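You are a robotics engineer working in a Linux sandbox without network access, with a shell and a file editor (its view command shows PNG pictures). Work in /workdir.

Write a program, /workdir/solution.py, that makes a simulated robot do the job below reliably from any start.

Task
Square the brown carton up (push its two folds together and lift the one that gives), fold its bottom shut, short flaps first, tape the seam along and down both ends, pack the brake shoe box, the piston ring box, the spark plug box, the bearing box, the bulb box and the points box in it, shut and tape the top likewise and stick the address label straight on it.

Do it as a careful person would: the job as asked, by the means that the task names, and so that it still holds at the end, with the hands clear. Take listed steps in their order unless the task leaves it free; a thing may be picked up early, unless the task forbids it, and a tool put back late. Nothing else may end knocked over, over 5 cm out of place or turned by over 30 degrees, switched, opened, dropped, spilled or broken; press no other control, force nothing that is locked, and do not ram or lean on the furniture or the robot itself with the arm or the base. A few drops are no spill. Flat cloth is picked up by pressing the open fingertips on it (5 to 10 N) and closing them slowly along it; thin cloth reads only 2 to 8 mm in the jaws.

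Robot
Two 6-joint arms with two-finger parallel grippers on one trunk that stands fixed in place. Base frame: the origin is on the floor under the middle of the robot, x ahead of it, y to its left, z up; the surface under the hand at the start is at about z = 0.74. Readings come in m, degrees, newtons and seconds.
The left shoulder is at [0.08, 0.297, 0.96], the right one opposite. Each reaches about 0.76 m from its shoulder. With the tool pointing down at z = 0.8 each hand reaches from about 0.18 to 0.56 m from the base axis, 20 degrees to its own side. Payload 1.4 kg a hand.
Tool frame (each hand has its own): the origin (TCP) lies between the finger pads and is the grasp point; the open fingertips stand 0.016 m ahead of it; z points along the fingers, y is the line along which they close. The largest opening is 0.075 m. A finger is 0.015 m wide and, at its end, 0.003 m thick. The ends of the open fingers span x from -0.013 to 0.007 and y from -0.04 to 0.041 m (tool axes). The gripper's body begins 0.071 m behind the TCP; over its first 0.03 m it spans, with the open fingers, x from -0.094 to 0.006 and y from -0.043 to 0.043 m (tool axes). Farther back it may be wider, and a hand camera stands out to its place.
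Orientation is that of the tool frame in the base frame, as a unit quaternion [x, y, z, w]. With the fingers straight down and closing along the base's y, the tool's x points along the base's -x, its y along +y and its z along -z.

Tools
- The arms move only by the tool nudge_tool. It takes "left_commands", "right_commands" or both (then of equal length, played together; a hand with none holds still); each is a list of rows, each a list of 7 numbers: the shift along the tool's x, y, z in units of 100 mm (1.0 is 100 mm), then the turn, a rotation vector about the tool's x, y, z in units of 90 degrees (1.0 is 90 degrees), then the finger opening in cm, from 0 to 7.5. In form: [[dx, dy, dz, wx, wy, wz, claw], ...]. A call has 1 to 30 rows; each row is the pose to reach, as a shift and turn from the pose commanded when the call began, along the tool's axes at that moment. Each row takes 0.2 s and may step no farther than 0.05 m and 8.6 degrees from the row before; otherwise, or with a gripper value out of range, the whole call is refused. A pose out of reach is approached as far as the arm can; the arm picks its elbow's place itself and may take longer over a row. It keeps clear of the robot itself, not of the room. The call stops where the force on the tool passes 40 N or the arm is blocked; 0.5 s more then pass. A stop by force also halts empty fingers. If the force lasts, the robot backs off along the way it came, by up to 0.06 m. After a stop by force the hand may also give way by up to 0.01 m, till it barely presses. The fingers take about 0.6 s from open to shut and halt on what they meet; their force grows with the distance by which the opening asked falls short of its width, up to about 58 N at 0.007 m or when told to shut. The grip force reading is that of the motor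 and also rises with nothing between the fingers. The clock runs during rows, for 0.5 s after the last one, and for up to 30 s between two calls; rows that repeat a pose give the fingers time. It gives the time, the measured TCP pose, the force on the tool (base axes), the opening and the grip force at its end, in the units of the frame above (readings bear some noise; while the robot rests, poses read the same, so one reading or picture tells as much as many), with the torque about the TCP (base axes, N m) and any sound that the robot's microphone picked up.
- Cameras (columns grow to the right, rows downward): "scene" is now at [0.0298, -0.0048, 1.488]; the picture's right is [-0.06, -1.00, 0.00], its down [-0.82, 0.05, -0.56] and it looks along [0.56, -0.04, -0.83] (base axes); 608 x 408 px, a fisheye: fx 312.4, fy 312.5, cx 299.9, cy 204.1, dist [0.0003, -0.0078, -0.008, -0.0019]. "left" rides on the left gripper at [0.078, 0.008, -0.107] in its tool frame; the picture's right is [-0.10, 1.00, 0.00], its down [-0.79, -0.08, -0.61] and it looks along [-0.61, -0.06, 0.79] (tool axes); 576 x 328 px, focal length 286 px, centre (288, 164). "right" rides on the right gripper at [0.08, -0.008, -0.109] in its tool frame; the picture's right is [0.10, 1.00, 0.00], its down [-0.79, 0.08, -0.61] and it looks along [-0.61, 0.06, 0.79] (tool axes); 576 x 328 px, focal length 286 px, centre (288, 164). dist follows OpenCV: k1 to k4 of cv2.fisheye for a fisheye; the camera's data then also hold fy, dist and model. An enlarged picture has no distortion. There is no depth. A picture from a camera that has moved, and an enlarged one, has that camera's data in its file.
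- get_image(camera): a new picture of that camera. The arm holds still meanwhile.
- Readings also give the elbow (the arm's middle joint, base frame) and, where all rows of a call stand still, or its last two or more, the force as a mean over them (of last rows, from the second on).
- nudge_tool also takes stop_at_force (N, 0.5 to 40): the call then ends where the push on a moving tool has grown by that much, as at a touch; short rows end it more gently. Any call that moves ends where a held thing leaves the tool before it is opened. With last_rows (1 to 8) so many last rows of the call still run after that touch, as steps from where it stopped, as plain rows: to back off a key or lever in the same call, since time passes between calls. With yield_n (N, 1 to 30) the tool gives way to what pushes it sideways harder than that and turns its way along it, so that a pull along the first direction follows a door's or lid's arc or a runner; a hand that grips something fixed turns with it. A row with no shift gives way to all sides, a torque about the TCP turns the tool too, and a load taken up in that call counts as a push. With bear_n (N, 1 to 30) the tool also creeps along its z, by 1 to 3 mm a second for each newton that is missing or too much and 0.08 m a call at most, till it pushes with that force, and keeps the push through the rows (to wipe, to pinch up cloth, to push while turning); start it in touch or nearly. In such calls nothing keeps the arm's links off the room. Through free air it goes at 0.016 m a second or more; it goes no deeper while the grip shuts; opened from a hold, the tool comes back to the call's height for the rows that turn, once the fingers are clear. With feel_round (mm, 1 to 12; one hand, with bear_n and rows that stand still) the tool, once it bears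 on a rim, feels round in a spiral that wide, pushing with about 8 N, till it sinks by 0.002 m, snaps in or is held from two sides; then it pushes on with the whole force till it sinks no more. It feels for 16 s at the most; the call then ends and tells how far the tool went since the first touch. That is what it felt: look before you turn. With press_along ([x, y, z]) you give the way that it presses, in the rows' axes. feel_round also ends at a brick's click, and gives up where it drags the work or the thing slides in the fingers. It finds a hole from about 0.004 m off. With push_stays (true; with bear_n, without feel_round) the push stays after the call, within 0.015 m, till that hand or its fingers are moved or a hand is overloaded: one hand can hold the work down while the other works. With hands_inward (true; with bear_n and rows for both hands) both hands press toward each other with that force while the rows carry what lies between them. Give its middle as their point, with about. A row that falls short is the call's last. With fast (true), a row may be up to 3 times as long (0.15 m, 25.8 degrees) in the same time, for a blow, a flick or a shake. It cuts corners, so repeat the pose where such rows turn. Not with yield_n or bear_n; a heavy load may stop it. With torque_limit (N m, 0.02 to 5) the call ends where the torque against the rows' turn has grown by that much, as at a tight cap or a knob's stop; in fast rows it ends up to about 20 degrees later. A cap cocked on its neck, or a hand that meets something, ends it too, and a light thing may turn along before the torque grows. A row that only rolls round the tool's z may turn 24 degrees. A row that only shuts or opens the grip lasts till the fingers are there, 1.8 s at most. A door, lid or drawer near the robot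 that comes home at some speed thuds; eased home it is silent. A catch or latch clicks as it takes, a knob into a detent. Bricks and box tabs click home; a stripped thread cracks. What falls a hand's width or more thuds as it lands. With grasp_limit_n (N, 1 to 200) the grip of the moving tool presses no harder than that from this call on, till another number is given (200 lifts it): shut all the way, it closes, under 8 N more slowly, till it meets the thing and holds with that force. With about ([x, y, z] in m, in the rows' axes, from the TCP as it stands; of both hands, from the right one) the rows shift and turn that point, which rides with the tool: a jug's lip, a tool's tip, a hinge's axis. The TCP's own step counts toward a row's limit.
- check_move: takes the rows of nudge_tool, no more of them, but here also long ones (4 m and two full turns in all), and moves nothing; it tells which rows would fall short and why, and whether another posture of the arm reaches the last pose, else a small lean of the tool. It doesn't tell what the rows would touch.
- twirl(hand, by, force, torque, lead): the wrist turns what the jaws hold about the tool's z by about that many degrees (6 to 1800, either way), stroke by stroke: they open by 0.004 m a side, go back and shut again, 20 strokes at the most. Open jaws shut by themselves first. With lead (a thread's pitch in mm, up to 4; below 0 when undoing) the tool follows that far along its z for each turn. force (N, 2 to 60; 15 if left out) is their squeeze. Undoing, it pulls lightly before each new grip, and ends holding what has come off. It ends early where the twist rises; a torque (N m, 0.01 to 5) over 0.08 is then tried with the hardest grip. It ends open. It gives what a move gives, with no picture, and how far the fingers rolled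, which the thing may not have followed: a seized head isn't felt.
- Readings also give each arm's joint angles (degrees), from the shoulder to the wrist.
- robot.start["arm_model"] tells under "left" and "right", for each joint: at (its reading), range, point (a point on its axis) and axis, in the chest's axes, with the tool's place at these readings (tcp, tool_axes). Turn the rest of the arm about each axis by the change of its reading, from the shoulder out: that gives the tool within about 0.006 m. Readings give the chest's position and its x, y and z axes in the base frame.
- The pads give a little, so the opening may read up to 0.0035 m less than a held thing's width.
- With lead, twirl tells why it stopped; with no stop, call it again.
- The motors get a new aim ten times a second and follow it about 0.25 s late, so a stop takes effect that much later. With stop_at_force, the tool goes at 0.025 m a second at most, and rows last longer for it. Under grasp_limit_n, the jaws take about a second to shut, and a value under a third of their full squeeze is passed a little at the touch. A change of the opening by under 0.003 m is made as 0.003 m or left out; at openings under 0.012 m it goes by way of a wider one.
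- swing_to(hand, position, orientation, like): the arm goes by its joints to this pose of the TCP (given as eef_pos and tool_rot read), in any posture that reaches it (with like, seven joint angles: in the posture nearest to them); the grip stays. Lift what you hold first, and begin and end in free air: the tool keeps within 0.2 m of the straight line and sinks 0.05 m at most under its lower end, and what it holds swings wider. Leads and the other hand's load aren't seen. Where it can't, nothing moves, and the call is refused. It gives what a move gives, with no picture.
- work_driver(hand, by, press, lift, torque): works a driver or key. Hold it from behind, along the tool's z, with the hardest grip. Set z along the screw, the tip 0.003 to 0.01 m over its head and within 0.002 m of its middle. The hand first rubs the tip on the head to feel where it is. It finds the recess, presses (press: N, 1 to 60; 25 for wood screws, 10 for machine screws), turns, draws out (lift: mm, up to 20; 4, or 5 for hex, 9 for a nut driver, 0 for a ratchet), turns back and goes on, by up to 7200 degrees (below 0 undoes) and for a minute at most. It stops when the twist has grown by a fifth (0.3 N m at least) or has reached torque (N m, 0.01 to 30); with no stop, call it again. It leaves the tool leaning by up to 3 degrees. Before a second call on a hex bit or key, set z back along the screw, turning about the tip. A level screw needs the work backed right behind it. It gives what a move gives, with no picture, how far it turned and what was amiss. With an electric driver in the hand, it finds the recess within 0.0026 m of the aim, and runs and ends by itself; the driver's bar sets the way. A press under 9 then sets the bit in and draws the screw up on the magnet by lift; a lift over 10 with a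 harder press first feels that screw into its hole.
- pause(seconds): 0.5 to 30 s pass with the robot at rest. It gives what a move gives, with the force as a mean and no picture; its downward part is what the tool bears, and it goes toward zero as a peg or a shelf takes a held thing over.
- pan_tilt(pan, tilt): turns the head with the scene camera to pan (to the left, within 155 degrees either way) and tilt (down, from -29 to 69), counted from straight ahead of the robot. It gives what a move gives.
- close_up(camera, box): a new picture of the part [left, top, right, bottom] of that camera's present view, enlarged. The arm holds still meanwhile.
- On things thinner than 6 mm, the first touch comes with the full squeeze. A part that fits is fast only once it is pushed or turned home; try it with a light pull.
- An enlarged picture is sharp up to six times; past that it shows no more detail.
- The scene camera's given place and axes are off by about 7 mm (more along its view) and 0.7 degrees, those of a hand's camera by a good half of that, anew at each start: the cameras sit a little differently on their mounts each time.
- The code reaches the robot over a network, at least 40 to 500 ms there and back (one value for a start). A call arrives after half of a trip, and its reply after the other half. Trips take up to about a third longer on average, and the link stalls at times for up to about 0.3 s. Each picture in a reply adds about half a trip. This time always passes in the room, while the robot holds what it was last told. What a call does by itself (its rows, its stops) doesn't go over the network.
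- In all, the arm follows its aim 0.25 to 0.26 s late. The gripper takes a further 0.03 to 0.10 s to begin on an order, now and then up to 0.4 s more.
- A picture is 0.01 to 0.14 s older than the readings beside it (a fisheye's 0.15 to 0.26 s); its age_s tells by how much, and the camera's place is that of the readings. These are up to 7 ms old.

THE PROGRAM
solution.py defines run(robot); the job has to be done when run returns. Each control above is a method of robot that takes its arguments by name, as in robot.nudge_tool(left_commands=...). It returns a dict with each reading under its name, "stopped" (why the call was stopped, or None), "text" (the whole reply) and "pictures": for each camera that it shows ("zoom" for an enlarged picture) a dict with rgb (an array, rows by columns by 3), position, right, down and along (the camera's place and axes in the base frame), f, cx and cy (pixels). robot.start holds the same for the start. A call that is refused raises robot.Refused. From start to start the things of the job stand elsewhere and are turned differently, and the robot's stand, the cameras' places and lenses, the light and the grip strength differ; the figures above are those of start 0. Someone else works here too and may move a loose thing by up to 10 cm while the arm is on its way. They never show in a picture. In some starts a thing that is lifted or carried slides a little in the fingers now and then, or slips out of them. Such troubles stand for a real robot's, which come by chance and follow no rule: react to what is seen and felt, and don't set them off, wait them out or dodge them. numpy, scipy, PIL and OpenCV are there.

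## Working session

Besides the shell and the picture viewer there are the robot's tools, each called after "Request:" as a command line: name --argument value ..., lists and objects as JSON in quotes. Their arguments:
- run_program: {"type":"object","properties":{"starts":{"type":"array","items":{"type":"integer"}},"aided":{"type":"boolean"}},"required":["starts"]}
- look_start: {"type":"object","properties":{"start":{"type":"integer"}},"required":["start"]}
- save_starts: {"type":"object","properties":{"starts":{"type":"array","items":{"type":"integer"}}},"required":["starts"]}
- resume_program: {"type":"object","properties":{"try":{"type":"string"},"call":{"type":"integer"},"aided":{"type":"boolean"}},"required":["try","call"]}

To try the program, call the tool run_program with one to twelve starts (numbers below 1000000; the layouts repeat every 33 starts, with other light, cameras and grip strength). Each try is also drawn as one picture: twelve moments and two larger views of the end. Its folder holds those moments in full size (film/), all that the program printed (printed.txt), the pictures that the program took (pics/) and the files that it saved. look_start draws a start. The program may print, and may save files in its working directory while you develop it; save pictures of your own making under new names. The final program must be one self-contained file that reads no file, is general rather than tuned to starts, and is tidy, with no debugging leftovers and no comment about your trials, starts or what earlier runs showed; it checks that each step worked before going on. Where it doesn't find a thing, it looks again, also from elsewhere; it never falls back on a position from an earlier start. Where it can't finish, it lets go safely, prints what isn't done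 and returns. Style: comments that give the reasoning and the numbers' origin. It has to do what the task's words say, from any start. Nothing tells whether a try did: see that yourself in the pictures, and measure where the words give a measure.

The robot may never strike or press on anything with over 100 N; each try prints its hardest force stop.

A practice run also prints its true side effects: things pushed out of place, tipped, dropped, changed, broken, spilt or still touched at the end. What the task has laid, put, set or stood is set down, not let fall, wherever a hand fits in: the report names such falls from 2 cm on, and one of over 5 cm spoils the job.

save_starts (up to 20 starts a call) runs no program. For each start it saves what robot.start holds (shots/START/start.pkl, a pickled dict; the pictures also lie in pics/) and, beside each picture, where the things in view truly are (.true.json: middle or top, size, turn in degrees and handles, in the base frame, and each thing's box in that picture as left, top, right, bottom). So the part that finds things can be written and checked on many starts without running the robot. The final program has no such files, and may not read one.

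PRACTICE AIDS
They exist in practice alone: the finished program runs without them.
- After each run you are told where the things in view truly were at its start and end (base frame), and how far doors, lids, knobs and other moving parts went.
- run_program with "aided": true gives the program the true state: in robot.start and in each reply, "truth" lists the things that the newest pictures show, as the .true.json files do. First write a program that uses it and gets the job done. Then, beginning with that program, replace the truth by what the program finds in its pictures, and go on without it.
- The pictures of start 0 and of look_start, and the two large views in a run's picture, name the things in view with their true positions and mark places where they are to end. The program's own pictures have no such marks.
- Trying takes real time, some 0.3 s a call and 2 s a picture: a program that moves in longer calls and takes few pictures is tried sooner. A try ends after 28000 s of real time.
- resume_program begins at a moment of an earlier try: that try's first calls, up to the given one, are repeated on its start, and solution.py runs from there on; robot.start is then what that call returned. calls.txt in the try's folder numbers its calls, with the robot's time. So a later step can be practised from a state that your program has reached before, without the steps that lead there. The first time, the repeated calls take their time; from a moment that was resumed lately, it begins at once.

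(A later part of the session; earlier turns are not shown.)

```bash
cd /workdir; cat src/f_bench.py src/k_run.py; grep -n "def short_flaps_down" -A22 src/e_eyes.py
```

```text
# ------------------------------------------------------------------------------------------ bench

# High and to the sides, where the arms hide nothing on the table.
REST = {"left": vec(-15, 0, 80, 45, 90, 0), "right": vec(0, 0, 80, 45, 90, 0)}
# Whatever lies about on the table unnoticed stays below this layer.
CLUTTER = Block(vec(0.6, 0, TABLE), np.eye(3), vec(0.42, 1, 0.035))


class Bench:
    """The robot at the table, and what it knows of the things on it."""

    def __init__(self, robot):
        self.rig = Rig(robot)
        self.left, self.right = self.arms = self.rig.arms
        self.eyes = Eyes(self.rig)
        self.fixtures = [wall_at(-0.385)]  # until the wall is seen: just beyond the right shoulder
        self.items = {}  # the gun and the boxes by name, while they lie on the table
        self.carton = self.label = self.feeder = None
        self.spot = self.gun_home = None

    def loose(self, *without):
        return [thing for thing in (self.carton, self.feeder, *self.items.values())
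                if thing and not any(thing is other for other in without)]

    def things(self, *without):
        return self.fixtures + [block for thing in self.loose(*without) for block in thing.blocks()]

    def boxes(self):
        return [name for name in BOXES if name in self.items]

    def go(self, goals):
        self.rig.travel(goals, self.things() + [CLUTTER])

    def rest(self, *arms):
        self.go({arm: Goal(*arm.chain(REST[arm.name])[:2]) for arm in arms or self.arms})

    def ease(self, arm, tips, axes, things, opening):
        """How easy poses are to take: 1 with 8 degrees left in each joint and 6 mm of room."""
        q = arm.inverse(tips, axes)
        ease = slack(q) / 8
        if (ok := ease > 0).any():
            ease[ok] = np.minimum(ease[ok], self.rig.clearance(arm, q[ok], things, opening) / 0.006)
        return ease

    def ease_from_above(self, arm, tips, axes, things, opening):
        return np.minimum(*(self.ease(arm, tips + up * Z, axes, things, opening) for up in (0, 0.06)))

    def see_carton(self, *guesses):
        others = [part for thing in self.items.values() for part in thing.parts()]
        self.carton = self.eyes.seek("the carton", self.eyes.carton, guesses or [self.carton], others)
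        return self.carton

    def glance(self, name):
        """The gun or a box near where it was, or None."""
        thing = self.items.get(name)
        if name == GUN:
            return self.eyes.gun(thing.origin)
        return thing and self.eyes.box(name, thing, self.loose(thing))

    def see(self, name):
        def find():
            others = self.loose(self.items.get(name))
            return self.glance(name) or name != GUN and self.eyes.boxes([name], others).get(name)

        self.items[name] = self.eyes.seek("the " + name, find)
        return self.items[name]

    def approach(self, goals):
        """Bring the hands next to the carton, and make sure that it is still there."""
        before = self.carton
        self.go(goals)
        self.rig.settle(*goals)
        if shifted(before, self.see_carton()):
            raise Trouble("the carton has moved")
        self.carton = before  # the view without the arms in it was the better one

    def descend(self, arm, name, goal):
        """Bring a hand down to the gun or a box, having made sure that it is still there."""
        rig, before = self.rig, self.items[name]
        period = 360 if name == GUN else 90
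        self.go({arm: goal.moved(0.07 * Z)})
        seen = self.glance(name)
        if not seen or shifted(before, seen, 0.009, 10, period):  # or else the hand hides it
            self.rest(arm)
            if shifted(before, self.see(name), 0.004, 5, period):
                raise Trouble(f"the {name} has moved")
            self.go({arm: goal.moved(0.07 * Z)})
        # If the hand does not get down, a finger stands on the thing; so it tries to either side.
        for aside in (0, 0.007, -0.007, 0.013, -0.013):
            there = goal.moved(aside * goal.axes[:, 1])
            rig.move({arm: there.moved(0.04 * Z)}, step=0.015)
            rig.settle(arm)
            for _ in range(3):
                rig.move({arm: there}, step=0.008, hold=1)
                if arm.correct() < 0.002:
                    break
            if arm.tip[2] < there.tip[2] + 0.006:
                return
            arm.trim = np.zeros(3)
            rig.move({arm: there.moved(0.04 * Z)}, step=0.015)
        raise Trouble(f"the hand does not get down to the {name}")

    def lift(self, arm, load, force):
        """Shut the jaws on a thing and lift it."""
        jaws = arm.aim.jaws
        self.rig.grip([arm], force)
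        arm.load = load
        if not arm.holds():
            self.let_go(arm, jaws)
            raise Trouble(f"the {load.name} is not in the hand")
        del self.items[load.name]
        self.rig.move({arm: arm.aim.moved(0.075 * Z)}, step=0.012)
        self.check_hold(arm)

    def lost(self, arm):
        """Whether the gun or box has left the hand. The search for it starts where it lay."""
        if arm.load and arm.load.source and not arm.holds():
            self.items[arm.load.name], arm.load = arm.load.source, None
            return True
        return False

    def check_hold(self, arm):
        name = arm.load.name
        if self.lost(arm):
            raise Trouble(f"the {name} has slipped out of the hand")

    def let_go(self, arm, opening):
        self.rig.release([arm], opening)
        arm.load = None

    def put_down(self, arm, place):
        rig, load, goal = self.rig, arm.load, arm.holding(place)
        self.go({arm: goal.moved(0.07 * Z)})
        self.check_hold(arm)
        rig.move({arm: goal.moved(0.025 * Z)}, step=0.015)
        rig.settle(arm)
        rig.move({arm: goal.moved(0.002 * Z)}, step=0.006, hold=1)
        arm.load = replace(load, weight=0)  # the hand sinks until the table bears the thing
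        rig.move({arm: goal.moved(-0.002 * Z)}, hold=1)
        self.let_go(arm, min(WIDE, load.width + 0.026))
        self.items[load.name] = place
        rig.move({arm: arm.aim.moved(0.08 * Z)})

    def back_off(self):
        """Stop pushing, draw the hands away, put back what they hold, and go to rest."""
        rig = self.rig
        for arm in self.arms:
            arm.trim = np.zeros(3)
        with suppress(Trouble):
            rig.move({arm: Goal(arm.tip, arm.axes) for arm in self.arms}, hold=2)
        for arm in self.arms:
            self.lost(arm)
            if not arm.load and arm.opening > arm.aim.jaws + 0.002:  # it has hold of the carton
                self.let_go(arm, arm.opening + 0.025)
        for arm, _ in product(self.arms, range(6)):
            if rig.clearance(arm, arm.joints, self.things()) < 0.015:
                with suppress(Trouble):
                    rig.move({arm: arm.aim.moved(0.02 * (Z - arm.axes[:, 2]))}, step=0.01)
        for arm in self.arms:
            if not arm.load:
                with suppress(Trouble):  # it may get through once the other one is out of its way
                    self.rest(arm)
        for arm in self.arms:
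            if arm.load and arm.load.source:
                self.put_down(arm, arm.load.source)
        self.rest()
        if rig.adrift:
            for arm in self.arms:
                rig.anchor(arm)
        rig.adrift = False

    def attempt(self, action, *args, tries=4):
        """Do action(bench, *args); after trouble, back off and begin it anew."""
        troubled = False
        for left in reversed(range(tries)):
            try:
                if troubled:
                    self.back_off()
                return action(self, *args)
            except (Trouble, self.rig.robot.Refused) as trouble:
                if not left:
                    raise Trouble(trouble) from trouble
                print(f"{trouble}; trying again")
                troubled = True


def survey(bench):
    """Find everything. Where to look first follows from the table's near edge and its right end."""
    eyes = bench.eyes
    eyes.seek("the carton", eyes.balance)
    eyes.seek("the instruction card", eyes.room)
    corner = vec(eyes.edge, eyes.wall, 0)
    bench.see_carton(bench.carton or Tube(corner + vec(0.15, 0.58, 0), 0, 0))
    bench.label = eyes.seek("the label", eyes.label, corner + vec(0.33, 0.1, 0), LABEL_HEIGHT, 0.5)
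    bench.feeder = feeder_of(bench.label)
    bench.items = eyes.boxes(BOXES, [bench.carton])
    bench.items[GUN] = eyes.seek("the tape gun", eyes.gun, corner + vec(0.22, 0.22, Gun.HEIGHT))
    for name in BOXES.keys() - bench.items.keys():
        bench.see(name)
    bench.fixtures = [wall_at(eyes.wall), eyes.card, *eyes.clutter(bench.loose())]
    # Both arms work best at x = 0.41 straight ahead; the carton has to stay on the table as it
    # is turned there, and clear of the gun.
    bench.spot = vec(np.clip(0.41, eyes.edge + 0.105, eyes.edge + 0.19),
                     max(0.03, beside_gun(bench) + 0.16), 0)


def beside_gun(bench):
    return max(block.corners()[:, 1].max() for block in bench.items[GUN].blocks())


def touch_table(bench, arm, axes):
    """Set the shut fingertips on a free part of the table; False if there is none in reach."""
    tips = grid(np.arange(max(bench.eyes.edge + 0.03, 0.3), 0.66, 0.02),
                np.arange(-0.42, 0.43, 0.02), [TABLE + 0.04]).T
    # Judged 4 cm higher, things and all, so that the table itself does not count. Until now the
    # hand's place is in doubt by 1.5 cm.
    things = [Block(thing.centre + 0.04 * Z, thing.axes, thing.half + 0.008) for thing in bench.things()]
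    ease = np.minimum(bench.ease(arm, tips, axes, things, 0) / 4,
                      slack(arm.inverse(tips - 0.06 * Z, axes)) / 15)
    best = np.argmax(np.minimum(ease, 1) - 0.5 * norm(tips[:, :2] - (0.42, 0.1 * arm.side)))
    if ease[best] < 0.7:
        return False
    bench.go({arm: Goal(tips[best] + 0.02 * Z, axes, 0)})
    # Aimed 18 mm below the table, the fingers touch it for certain, with about 3 N.
    bench.rig.move({arm: Goal(tips[best] - 0.02 * Z, axes)}, step=0.012)
    bench.rig.move({arm: Goal(tips[best] - 0.058 * Z, axes)}, step=0.005, hold=2)
    return True


def calibrate(bench):
    """Bring the head camera and both arms into agreement with each other and with the table.

    Each hand shows its fingertips to the camera in several postures, and touches the table in
    some. Least squares then gives the camera's mounting error and each arm's joint offsets.
    """
    rig, eyes = bench.rig, bench.eyes
    sights, touches = [], []

    def show(arm):
        if seen := eyes.fingertip(arm):
            sights.append((arm, arm.joints, *seen))

    for arm in bench.arms:
        side = arm.side
        for towards, tilt, roll in ((-20, 10, 0), (-90, 48, -60), (-10, 36, 0)):
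            if touch_table(bench, arm, tilted(towards * side, tilt, roll * side)):
                touches.append((arm, arm.joints))
                show(arm)
                rig.move({arm: arm.aim.moved(0.08 * Z)})
        for along, height, tilt, roll in ((0.1, 0.84, 50, -130), (-0.04, 0.86, 55, -40),
                                          (0.06, 0.98, 55, -100)):
            # On the line from the camera to the carton, the fingers stand out against it.
            behind = bench.carton.at(-0.03, along * side - 0.075, TABLE)
            tip = lerp(behind, eyes.head["position"],
                       (height - TABLE) / (eyes.head["position"][2] - TABLE))
            bench.go({arm: Goal(tip, tilted(-80 * side, tilt, roll * side), 0)})
            show(arm)
        bench.rest(arm)

    def misfit(x):
        """In standard deviations: 1 mm for a measurement, and for the unknowns what the robot's
        description leads one to expect. Only the first wrist joint is off by whole degrees."""
        eyes.mount = x[:6] * vec(0.005, 0.005, 0.007, 0.45, 0.45, 0.45)
        for arm, p in zip(bench.arms, x[6:].reshape(2, 8)):
            arm.calibrate(np.r_[p[:5] * vec(0.4, 0.4, 0.4, 3, 1), 0], p[5:] * 0.002)
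        errors = []
        for arm, q, view, pixel in sights:
            view.remount(eyes.mount)
            tip = arm.chain(q)[0]
            errors += list((view.project(tip) - pixel) / view.scale(tip))
        for arm, q in touches:
            tip, axes, _, _ = arm.chain(q)
            errors.append(tip[2] + (FINGERS @ axes[2]).min() - TABLE)
        return np.r_[np.array(errors) / 0.001, x]

    if min(sum(sight[0] is arm for sight in sights) for arm in bench.arms) < 3:
        raise Trouble("the fingertips were not seen often enough")
    misfit(least_squares(misfit, np.zeros(22), loss="soft_l1", f_scale=2).x)


def get_ready(bench):
    bench.rest()
    survey(bench)
    calibrate(bench)
    survey(bench)


# -------------------------------------------------------------------------------------------- job

STEPS = (
    ("looking over the table", get_ready),
    ("making room", make_room),
    ("squaring the carton", square),
    ("standing it on its top", stand_on_top),
    ("folding the short bottom flaps", fold_short_flaps),
    ("folding the long bottom flaps", fold_long_flaps),
    ("taping the bottom", tape),
    ("laying the carton down", lay_down),
    ("standing it upright", stand_upright),
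    ("packing the boxes", pack),
    ("folding the short top flaps", fold_short_flaps),
    ("folding the long top flaps", fold_long_flaps),
    ("taping the top", tape),
    ("sticking on the label", stick_label),
    ("putting the tape gun back", return_gun),
)


def run(robot):
    bench = Bench(robot)
    for number, (_, step) in enumerate(STEPS):
        try:
            bench.attempt(step)
        except Trouble as trouble:
            print(f"Stopped: {trouble}. Not done:", ", ".join(what for what, _ in STEPS[number:]))
            with suppress(Trouble, robot.Refused):
                bench.back_off()
            return
    print("Done.")
159:    def short_flaps_down(self, carton):
160-        """The outline doesn't tell, as the camera sees upright short flaps nearly edge on. Shut,
161-        they are brighter than the gap between them, by 0.5 or more in the logarithm."""
162-        view = self.view(carton.at(0, 0, 0), 0.4)
163-        square = grid(np.linspace(0, 0.06, 8), np.linspace(-0.015, 0.015, 8), [0]).T @ carton.axes.T
164-        points = vec(*(carton.at(0, along, -CARD) + square for along in (0, -0.07, 0.07)))
165-        gap, *flaps = np.median(view.sample(view.light, points), 1)
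166-        return min(flaps) > gap + 0.2 and view.sample(view.mask("card"), points[1:]).mean(1).min() > 0.6
167-
168-    def fit_box(self, view, name, guess):
169-        """A box fitted near a guess, and how well it stands out from the table around it."""
170-        colour = BOXES[name][0]
171-        foreign = view.mask("wood", "card", *(c for c in BRIGHT_COLOURS if c != colour))
172-        if colour in ("orange", "yellow"):  # glare on their tops gives them the carton's colour
173-            foreign &= ~(view.mask("card") & (view.light > view.table_light() + 0.1))
174-        foreign = cv2.morphologyEx(foreign.astype(np.uint8), cv2.MORPH_OPEN,
175-                                   view.brush(guess.centre, 0.004))  # print is not table
176-        weights = (1.0 - 2 * foreign) * ~view.hidden
177-        p, _ = view.fit(weights, lambda p: [lying(p, p[2], guess.half).corners()],
178-                        np.r_[guess.centre[:2], yaw_of(guess)], (0.006, 0.006, 10), prior=1e-4)
179-        box = lying(p, p[2], guess.half)
180-        inside = (view.draw([box.corners()]) > 0) & ~view.hidden
181-        around = (view.draw([replace(box, half=box.half + 0.006).corners()]) > 0) & ~inside
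```

```bash
cd /workdir; ls runs | tail -5; dev/tr 109_start37 | head -40 | cut -c1-200; cat dev/mk.py
```

```text
106_start47
106_start48
106_start52
108_start36
109_start37

204 386.1 ===== 4 folding the short bottom flaps real 234
204 386.1 > fold_short_flaps
205 386.1 carton Carton [.443 .035 12. -3.75 -8.75 -5. . -2.5] T[.443 .045 .866] y10 t90 rw=86
207 391.2 l[-2 0 -4] r0 o4.0 r[0 -1 1] r1 o4.0 T[.443 .045 .866] y10 t90 rw=86 f [1.7, .3, 1.8] [-1.9, -1.2, .0] le=[.424, .151, .866] ri=[.464, -.069, .866]
209 392.5 l[-2 0 -4] r0 o4.0 r[0 -1 0] r1 o4.0 T[.443 .045 .866] y10 t90 rw=86 f [-.3, .1, -.7] [-1.3, -1.4, -.9] le=[.424, .151, .866] ri=[.464, -.069, .866]
211 393.9 l[-1 0 -1] r1 o4.0 r[-1 0 0] r1 o4.0 T[.443 .045 .866] y10 t90 rw=86 f [-2.8, -.6, -2.5] [-2.1, -1.2, -.6] le=[.424, .151, .866] ri=[.464, -.069, .866]
213 393.9 carton Carton [.443 .036 12. -3.938 -8.75 -5. . -2.5] T[.443 .045 .866] y10 t90 rw=86
214 395.9 l[0 -1 10] r1 o4.0 r[1 2 3] r1 o4.0 T[.443 .045 .866] y10 t90 rw=86 f [.2, 1.0, 2.1] [1.4, .9, 2.2] le=[.424, .151, .866] ri=[.464, -.069, .866]
216 397.2 l[-1 -1 3] r1 o4.0 r[-1 1 -1] r0 o4.0 T[.443 .045 .866] y10 t90 rw=86 f [.4, -.5, 1.8] [1.8, .8, 1.2] le=[.424, .151, .866] ri=[.464, -.069, .866]
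218 398.3 l[0 1 0] r1 o4.0 r[-1 -1 -2] r0 o4.0 T[.443 .045 .866] y10 t90 rw=86 f [.8, .4, .8] [-.6, -.6, -.2] le=[.424, .151, .866] ri=[.464, -.069, .866]
220 399.6 l[-4 -5 0] r2 F5 o4.3 r[-3 4 0] r2 F5 o4.3 T[.442 .042 .867] y12 t90 lbf=8 rbf=6 rw=86 f [-5.0, 2.5, -2.4] [1.9, -3.4, .4] le=[.42, .146, .866] ri=[.465, -.073, .867]
222 401.1 l[-1 4 -7] r0 F5 o4.3 r[-1 -3 -1] r0 F5 o4.0 T[.442 .042 .866] y12 t90 lbf=17 rbf=16 rw=86 f [-4.0, 6.0, 1.0] [-1.9, -6.0, 2.6] le=[.421, .146, .866] ri=[.465, -.073, .866]
224 402.6 l[-2 5 -7] r1 F5 o37.3 r[0 -5 -1] r1 F5 o37.3 T[.442 .042 .866] y12 t90 lbf=37 rbf=35 rw=86 f [-4.5, 5.5, 1.6] [-2.4, -5.9, 3.6] le=[.421, .146, .866] ri=[.466, -.073, .866]
226 404.1 l[-3 6 -5] r1 F5 o33.4 r[1 -6 0] r1 F5 o33.4 T[.442 .042 .866] y12 t90 lbf=55 rbf=54 rw=86 f [-2.3, 4.6, 2.8] [-1.5, -5.6, 4.4] le=[.421, .146, .866] ri=[.466, -.073, .866]
228 405.6 l[-2 7 -6] r1 F5 o33.4 r[1 -7 -2] r1 F5 o33.1 T[.443 .042 .866] y12 t90 lbf=76 rbf=76 rw=87 f [-5.9, 4.2, 3.7] [-2.4, -4.1, 3.8] le=[.421, .147, .866] ri=[.466, -.072, .866]
230 407.2 l[-3 9 -9] r2 F5 o33.4 r[1 -10 -7] r2 F5 o33.1 T[.442 .041 .866] y12 t90 lbf=101 rbf=104 rw=88 f [-4.5, 2.8, 3.6] [-4.1, -4.5, 2.3] le=[.421, .147, .866] ri=[.466, -.072, .866]
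232 408.9 l[-2 5 -9] r1 F5 o6.4 r[-1 -7 -8] r1 F5 o6.2 T[.442 .041 .866] y12 t90 lbf=116 rbf=122 rw=87 f [-2.7, .5, 2.3] [-5.0, -3.2, 2.5] le=[.421, .147, .866] ri=[.466, -.072, .866]
234 41.4 l[-2 8 -8] r1 F5 r[0 -10 -7] r1 F5 T[.442 .041 .866] y12 t90 lbf=134 rbf=137 rw=87 f [-3.0, 1.9, 1.9] [-2.7, -.9, 1.9] le=[.421, .147, .866] ri=[.466, -.072, .866]
236 411.9 l[-4 11 -8] r2 F5 r[0 -10 -1] r1 F5 T[.442 .041 .866] y12 t90 lbf=152 rbf=148 rw=85 f [-4.6, .2, 1.0] [-3.8, -1.6, 2.2] le=[.421, .144, .866] ri=[.466, -.075, .866]
238 413.4 l[-4 5 1] r1 F5 r[-1 -6 8] r0 F5 T[.441 .041 .866] y12 t90 lbf=159 rbf=156 rw=85 f [.3, -2.1, 3.5] [-2.5, 2.2, 6.2] le=[.42, .144, .867] ri=[.465, -.075, .867]
241 419.4 l[-1 -3 0] r1 r[0 0 8] r1 T[.442 .041 .866] y12 t90 lbf=150 rbf=149 rw=85 f [-5.4, 2.5, 1.5] [-4.6, -3.0, 1.4] le=[.421, .144, .866] ri=[.466, -.075, .866]
243 42.7 l[0 -4 -7] r0 r[0 3 -3] r0 T[.442 .04 .866] y11 t90 lbf=134 rbf=134 rw=86 f [1.7, -1.6, .1] [.2, .6, .1] le=[.422, .146, .866] ri=[.465, -.074, .866]
245 422.0 l[0 -2 -8] r1 r[0 4 -6] r0 T[.443 .039 .866] y11 t90 lbf=117 rbf=118 rw=87 f [3.1, -1.2, 1.2] [5.2, 3.6, 2.5] le=[.422, .145, .866] ri=[.465, -.074, .866]
247 423.4 l[0 -1 -8] r1 r[0 2 -8] r1 T[.443 .038 .866] y11 t90 lbf=103 rbf=103 rw=87 f [.5, .5, .0] [6.1, 4.4, 1.4] le=[.422, .144, .866] ri=[.465, -.076, .866]
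249 424.7 l[0 -1 -8] r1 r[0 2 -9] r1 T[.443 .038 .866] y11 t90 lbf=102 rbf=103 rw=87 f [4.4, -.4, .4] [3.7, .9, 1.4] le=[.422, .144, .866] ri=[.465, -.076, .866]
251 426.0 l[0 -1 -8] r1 r[2 2 -11] r1 T[.443 .038 .866] y11 t90 lbf=102 rbf=103 rw=87 f [2.8, -.5, .9] [2.2, 1.2, -1.1] le=[.422, .144, .866] ri=[.465, -.076, .866]
253 427.7 l[0 -2 -13] r1 r[-1 1 -10] r1 T[.443 .038 .866] y11 t90 lbf=102 rbf=103 rw=87 f [3.2, -.4, .1] [-4.6, -.2, -3.1] le=[.422, .144, .866] ri=[.465, -.076, .866]
256 431.3 carton Carton [.442 .028 12. -1.5 -12.5 9. 5. 9.] T[.443 .038 .866] y11 t90 lbf=102 rbf=103 rw=87
257 431.3 END real 279
"""mk.py [last|+n] [run:first ...]: build solution.py with the wrapper; 'final' builds it plain"""
import os,sys,glob,pickle,zlib,base64
src=''.join(open(f).read() for f in sorted(glob.glob('/workdir/src/[a-w]_*.py'))); a=sys.argv[1:]
if a[:1]!=['final']:
    last=a[0] if a else '99'; sts={}
    for x in a[1:]:
        run,first=x.split(':'); first=int(first); d=sorted(glob.glob(f'/workdir/runs/{run}*'))[0]
        ck=pickle.load(open(f'{d}/ck{first:02d}.pkl','rb'))
        t=[float(l.split()[1]) for l in open(d+'/log.txt') if f'===== {first} ' in l][0]
        sts[t]=(first,first+int(last) if last[0]=='+' else int(last),base64.b64encode(zlib.compress(pickle.dumps(ck))).decode()); print(os.path.basename(d),'resume at call',ck[0])
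    if os.environ.get('X'): src+=open(os.environ['X']).read()
    src+=f'\nTRACE={os.environ.get("TRACE","").split()}\nFIRST,LAST,TRIES,STATES=0,{int(last)},{os.environ.get("TR",0)},{sts!r}\n'+open('/workdir/dev/wrap.py').read()
open('/workdir/solution.py','w').write(src); compile(src,'s','exec')
```

```bash
cd /workdir; sed -n 1,158p src/e_eyes.py; cat src/d_things.py
```

```text
# ------------------------------------------------------------------------------------------ sight

HEAD_TILT = 55  # from here the whole table is in view
STATION = 1.1  # this job has so much of the table, from the wall; beyond lie another job's parts
BRIGHT_COLOURS = ("blue", "green", "red", "orange", "yellow")
# The last 0.04 of the shut fingers in tool axes: a wedge, measured in enlarged pictures.
FINGERS = vec(*((x, side * y, z) for z, back, y in ((0, -0.0047, 0.0013), (-0.04, -0.0363, 0.0085))
                for x in (back, 0.007) for side in (-1, 1)))


def long_way(points):
    """The bearing, within 90 degrees of straight ahead, along which the points spread most."""
    return wrap(bearing(np.linalg.eigh(np.cov(points[:, :2].T))[1][:, 1]), 180)


class Eyes:
    """Finds things with the head camera."""

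    def __init__(self, rig):
        self.rig = rig
        self.mount, self.cast = np.zeros(6), np.zeros(2)
        self.pan = self.head = self.edge = self.wall = self.card = None

    def turn(self, pan):
        if pan != self.pan:
            self.rig.read(self.rig.robot.pan_tilt(pan=pan, tilt=HEAD_TILT))
            self.pan = pan
            self.head = self.rig.robot.get_image(camera="scene")["pictures"]["scene"]

    def seek(self, what, find, *args):
        """What find(*args) finds, if need be with the head turned to either side."""
        for pan in (0, 20, -20):
            self.turn(pan)
            if found := find(*args):
                self.turn(0)
                return found
        self.turn(0)
        raise Trouble(f"{what} is not to be seen")

    def view(self, point, size, shrink=2):
        """An enlarged picture of that size around a point, knowing what the arms hide in it."""
        head = self.head
        ray = point - head["position"]
        aside = vec(ray @ head["right"], ray @ head["down"])
        angle = np.arctan2(norm(aside), ray @ head["along"])  # a fisheye's radius grows with it
        radius = min(size / 2 * head["f"] / norm(ray), 200)
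        limits = head["rgb"].shape[1::-1]
        pixel = np.clip(vec(head["cx"], head["cy"]) + head["f"] * angle * unit(aside),
                        radius, vec(*limits) - radius)
        box = np.r_[pixel - radius, pixel + radius].astype(int).tolist()
        reply = self.rig.read(self.rig.robot.close_up(camera="scene", box=box))
        view = View(reply["pictures"]["zoom"], self.mount, self.cast, shrink)
        for arm in self.rig.arms:
            body = view.cover(arm.spheres(arm.joints, arm.opening), 0.025)
            view.hidden |= body & ~view.mask("card", "wood", *BRIGHT_COLOURS)
        return view

    def balance(self):
        """Take the camera's colour cast from the table, and then more exactly from the carton."""
        view = self.view(vec(0.45, 0, TABLE), 0.8)
        table = view.draw(lying((0.48, 0.08), 0, vec(0.12, 0.34, 0)).parts()) > 0
        cast = np.percentile(view.chroma[table], 40, axis=0) - WOOD_COLOUR
        for _ in range(4):
            self.cast = self.cast + cast
            view.chroma -= cast
            patches = view.patches(view.mask("card") & (view.light > view.table_light()), 0.002)
            if not patches:
                return False
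            columns, rows = max(patches, key=len).T
            cast = np.median(view.chroma[rows, columns], 0) - CARD_COLOUR
        return True

    def room(self):
        """Find the table's near edge, its right end (a wall) and the standing instruction card."""
        view = self.view(vec(0.45, -0.15, TABLE), 1.0, shrink=1)
        xs, ys = np.arange(0.12, 0.9, 0.002), np.arange(-0.7, 0.4, 0.004)
        points = grid(xs, ys, [TABLE]).T.reshape(len(xs), len(ys), 3)
        light, wood, grey = (view.sample(image, points) for image in
                             (view.light, view.mask("wood"), view.mask("grey")))
        # The floor is wooden too, but the table's edge shows as a step in brightness all along.
        counted = (wood[4:] > 0) & (abs(ys) < 0.4)
        step = np.ma.median(np.ma.array(light[4:] - light[:-4], mask=~counted), 1).filled(0)
        step[(xs[4:] > 0.42) | (counted.sum(1) < 50)] = 0
        self.edge = edge = xs[np.flatnonzero(step > 0.6 * step.max()).max()]
        front = (xs > edge + 0.01) & (xs < edge + 0.09)
        self.wall = ys[np.flatnonzero(wood[front].mean(0) > 0.6).min()]
        # The card is the only grey thing on the table that is over 0.2 wide.
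        grey[xs < edge + 0.3] = grey[xs > edge + 0.58] = grey[:, ys < self.wall + 0.2] = 0
        wide = cv2.morphologyEx(grey, cv2.MORPH_CLOSE, np.ones((5, 9)))
        wide = cv2.morphologyEx(wide, cv2.MORPH_OPEN, np.ones((3, 51)), borderValue=0)
        rows, columns = np.nonzero(wide)
        if not len(rows):
            return False
        foot = columns[rows < rows.min() + 12]
        ends = ys[foot.min()], ys[foot.max()]
        self.card = lying((xs[rows.min()] + 0.1, np.mean(ends)), 0, vec(0.1, np.ptp(ends) / 2, 0.17))
        return True

    def fingertip(self, arm):
        """The shut fingertips against the table or the carton: a view and their pixel, or None."""
        view = self.view(arm.tip, 0.13, shrink=1)
        grey = np.clip((0.2 - view.chroma.sum(-1)) / 0.1, -1, 1)  # wood has 0.35, the fingers 0
        wedge = FINGERS @ arm.axes.T

        def tip(p):
            return arm.tip + view.axes[:, :2] @ p

        def around(p):
            return grey * view.cover(np.r_[tip(p), 0][None], 0.022)

        # Uncalibrated, camera and arm together may be 3 cm off, so a coarse search comes first.
        shift = max(grid(*[np.linspace(-0.03, 0.03, 13)] * 2).T,
                    key=lambda p: (around(p) * (view.draw([tip(p) + wedge]) - 0.5)).sum())
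        for _ in range(2):
            weights = around(shift)
            shift, score = view.fit(weights, lambda p: [tip(p) + wedge], shift, (0.002, 0.002))
        seen = weights.clip(0).sum()
        return (view, view.project(tip(shift))) if score > 0.9 * seen > 0 else None

    def carton(self, guesses, others=()):
        """The carton, as whichever of the guesses explains the picture best once fitted to it."""
        for size in (0.56, 0.9):
            view = self.view(guesses[0].blocks()[0].centre + 0.02 * Z, size)
            view.hidden |= (view.draw(others) > 0) | view.mask(*BRIGHT_COLOURS)  # tape, boxes
            if guesses[0].taped:  # it may bear the label
                view.hidden |= view.mask("grey") & (view.draw(guesses[0].parts()) > 0)
            card = view.mask("card") & ~view.hidden
            # What the card encloses is its dark inside, the boxes in it or the label.
            view.hidden |= (view.glare | binary_fill_holes(binary_closing(card, iterations=2))) & ~card
            weights = np.where(view.hidden, 0, 2.0 * card - 1)
            patches = view.patches(card, 0.0035)
            if not patches:
                continue

            def fitted(guess, rank):
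                prior = np.r_[0, 0, 0, 2e-4, [3e-4] * 4][:len(guess.scales)]
                p, score = view.fit(weights, lambda p: guess.having(p).parts(), guess.numbers(),
                                    guess.scales, prior)
                shape = view.draw(guess.having(p).parts())
                area = sum(len(patch) for patch in patches
                           if len(patch) > 0.2 * shape.sum()
                           or shape[patch[:, 1], patch[:, 0]].mean() > 0.3)
                quality = score / max(area, (weights * shape).clip(0).sum(), 1)
                return quality - 0.008 * rank, guess.having(p)  # a near tie goes to the likelier

            found = [fitted(guess, rank) for rank, guess in enumerate(guesses)]
            # If it has moved, or may have been turned over, start also from where the colour is.
            if max(f[0] for f in found) < 0.95 or type(guesses[0]) is not type(guesses[-1]):
                for (rank, guess), turn in product(enumerate(guesses), (0, -30, 30)):
                    pixels = np.argwhere(view.draw(guess.parts()))[:, ::-1].mean(0)
                    now, before = view.locate(vec(np.vstack(patches).mean(0), pixels), TABLE + 0.08)
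                    found.append(fitted(replace(guess, centre=guess.centre + now - before,
                                                yaw=guess.yaw + turn), rank))
            quality, best = max(found, key=lambda f: f[0])
            if quality > 0.9:
                return best
        return None

# ----------------------------------------------------------------------------------------- things

# The carton, measured between its fold lines: half its length, half its width, its walls' height
# and its flaps' length. Its own x runs across it and its y along the seam.
LONG, SHORT, WALL, FLAP = 0.1115, 0.0765, 0.101, 0.075
CARD = 0.004  # thickness: by so much the short flaps are hinged below the long ones
FOLD = 2 * SHORT - CARD  # from crease to crease of a short wall
SIDES = np.array([X, Y, -X, -Y])  # far, left, near, right while the carton's yaw is 0
FAR_SIDE, LEFT_SIDE, NEAR_SIDE, RIGHT_SIDE = range(4)

BOXES = {  # colour; length, width and height
    "brake shoe box": ("blue", vec(0.11, 0.052, 0.036)),
    "bulb box": ("grey", vec(0.07, 0.04, 0.038)),
    "spark plug box": ("yellow", vec(0.09, 0.026, 0.026)),
    "points box": ("orange", vec(0.055, 0.038, 0.024)),
    "bearing box": ("green", vec(0.054, 0.054, 0.022)),
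    "piston ring box": ("red", vec(0.056, 0.056, 0.018)),
}
GUN, LABEL = "tape gun", "label"
LABEL_HALF, LABEL_HEIGHT = vec(0.057, 0.038, 0), 0.815  # its x points from the free end inwards


@dataclass
class Tube:
    """The carton lying on a long wall. At a rise of 0 degrees it is flat, at 90 it is square."""

    centre: np.ndarray  # of the wall that it lies on, at z = 0
    yaw: float
    rise: float
    taped: bool = False  # its far end is shut
    scales = (0.006, 0.006, 4, 8)

    @property
    def axes(self):
        return rot(Z, self.yaw)

    def at(self, across, along, z):
        return self.centre + self.axes @ vec(across, along, z)

    def numbers(self):
        return np.r_[self.centre[:2], self.yaw, self.rise]

    def having(self, p):
        return replace(self, centre=vec(p[0], p[1], 0), yaw=p[2], rise=np.clip(p[3], 0, 150))

    def parts(self):
        layers = ((0, TABLE), (-FOLD * cos(self.rise), TABLE + 2 * CARD + FOLD * sin(self.rise)))
        ends = (-WALL / 2 - FLAP, WALL / 2 + (CARD if self.taped else FLAP))
        return [self.centre + vec(*((x, y + shift, z) for x in ends for y in (-LONG, LONG)
                                    for shift, z in layers)) @ self.axes.T]

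    def blocks(self):
        local = self.parts()[0] @ self.axes
        return [Block(self.axes @ local.mean(0), self.axes, np.ptp(local, axis=0) / 2)]


@dataclass
class Carton:
    """The carton standing: inverted, on the edges of its top flaps, or upright on its bottom."""

    centre: np.ndarray  # at z = 0
    yaw: float
    inverted: bool
    flaps: np.ndarray = field(default_factory=lambda: np.zeros(4))  # by side: 0 open, 90 shut
    skew: float = 0.0  # degrees out of square
    taped: bool = False  # its upper end is shut for good
    scales = (0.006, 0.006, 4, 3, 20, 20, 20, 20)

    @property
    def axes(self):
        return rot(Z, self.yaw)

    @property
    def top(self):
        """The height of the long flaps' hinges."""
        return TABLE + WALL + (FLAP + 0.001 if self.inverted else 0.002)

    def at(self, across, along, above):
        return self.centre + self.axes @ vec(across, along, self.top + above)

    def numbers(self):
        return np.r_[self.centre[:2], self.yaw, self.skew, self.flaps]

    def having(self, p):
        return replace(self, centre=vec(p[0], p[1], 0), yaw=p[2], skew=p[3],
                       flaps=self.flaps if self.taped else np.clip(p[4:], -60, 90))

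    def flap(self, side, angle):
        """The middle of a flap's hinge, and as axes its outer normal, hinge and way to its edge."""
        out = self.axes @ SIDES[side]
        along = np.cross(Z, out)
        hinge = self.at(*SIDES[side, :2] * (SHORT, LONG), -CARD * (side % 2))
        return hinge, rot(along, -angle) @ np.column_stack([out, along, Z])

    def blocks(self):
        height = (self.top - TABLE) / 2
        blocks = [Block(self.at(0, 0, -height), self.axes, vec(SHORT, LONG, height))]
        for side, angle in enumerate(self.flaps):
            hinge, axes = self.flap(side, angle)
            half = vec(CARD / 4, (SHORT if side % 2 else LONG) - 0.002, FLAP / 2)
            blocks.append(Block(hinge + axes[:, 2] * FLAP / 2, axes, half))
        return blocks

    def parts(self):
        shear = np.outer(self.axes[:, 0], self.axes[:, 1]) * sin(self.skew)
        corners = [block.corners() for block in self.blocks()]
        return [points + (points - self.centre) @ shear for points in corners]


@dataclass
class Gun:
    """The tape gun. Its x runs from the handle to the roller and its z along the roll's axle."""

    origin: np.ndarray
    axes: np.ndarray
    HEIGHT = TABLE + 0.029  # of the origin while it lies on its side
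    WEIGHT, CENTRE = 4.3, vec(0.04, 0, 0)  # from the joint torques while it is held
    ROLL, ROLL_RADIUS = vec(0.036, 0.01, 0), 0.055
    ROLLER, ROLLER_RADIUS = vec(0.1415, -0.05, 0), 0.012
    HANDLE = 0.025  # its width
    GRIP = vec(-0.05, -0.016, 0)  # on the handle, as near the roll as the fingers can go
    SPHERES = vec(*[(x, -0.016, 0, 0.016) for x in np.linspace(-0.14, -0.04, 6)],
                  *[(*(vec(0.036, 0.01, 0) + 0.029 * heading(a)), 0.028) for a in range(0, 360, 45)],
                  *[(0.1415, -0.05, z, 0.012) for z in (-0.016, 0, 0.016)],
                  *[(0.11, -0.025, z, 0.017) for z in (-0.011, 0.011)])

    @property
    def centre(self):
        return self.at(self.CENTRE)

    def at(self, point):
        return self.origin + self.axes @ point

    def blocks(self):
        return [Block(self.at(centre), self.axes, vec(*half)) for centre, half in (
            ((-0.0875, -0.016, 0), (0.066, 0.0125, 0.012)), (self.ROLL, (0.05, 0.05, 0.027)),
            ((0.12, -0.035, 0), (0.033, 0.028, 0.027)))]

    def parts(self):
        """What shows red or orange: the handle and the roll."""
        rim = self.ROLL + self.ROLL_RADIUS * rot(Z, np.arange(0, 360, 15))[:, :, 0]
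        roll = np.vstack([rim + 0.025 * Z, rim - 0.025 * Z])
        return [self.blocks()[0].corners(), self.origin + roll @ self.axes.T]

    def band(self):
        """The tape, 0.048 wide, on its way from the roll round the roller."""
        rim = self.ROLLER + self.ROLLER_RADIUS * rot(Z, np.arange(0, 360, 45))[:, :, 0]
        edge = np.vstack([rim, self.ROLL + self.ROLL_RADIUS * X])
        return self.origin + np.vstack([edge + 0.024 * Z, edge - 0.024 * Z]) @ self.axes.T

    def points(self):
        return placed(self.SPHERES, self.origin, self.axes)


def lying(point, yaw, half):
    """A block that lies on the table."""
    return Block(vec(point[0], point[1], TABLE + half[2]), rot(Z, yaw), half)


def yaw_of(thing):
    return bearing(thing.axes[:, 0])


def shifted(before, now, distance=0.012, angle=6, period=180):
    """Whether a thing has left its place by more than two sightings of it differ."""
    return (norm((now.centre - before.centre)[:2]) > distance
            or abs(wrap(yaw_of(now) - yaw_of(before), period)) > angle)


def wall_at(y):
    return Block(vec(0.5, y - 0.2, 1), np.eye(3), vec(1, 0.2, 1))


def feeder_of(label):
    """The feeder under the label: 0.12 square, with the label's near end overhanging by 0.024."""
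    return lying(label.centre + 0.026 * label.axes[:, 0], yaw_of(label), vec(0.059, 0.06, 0.0375))
```

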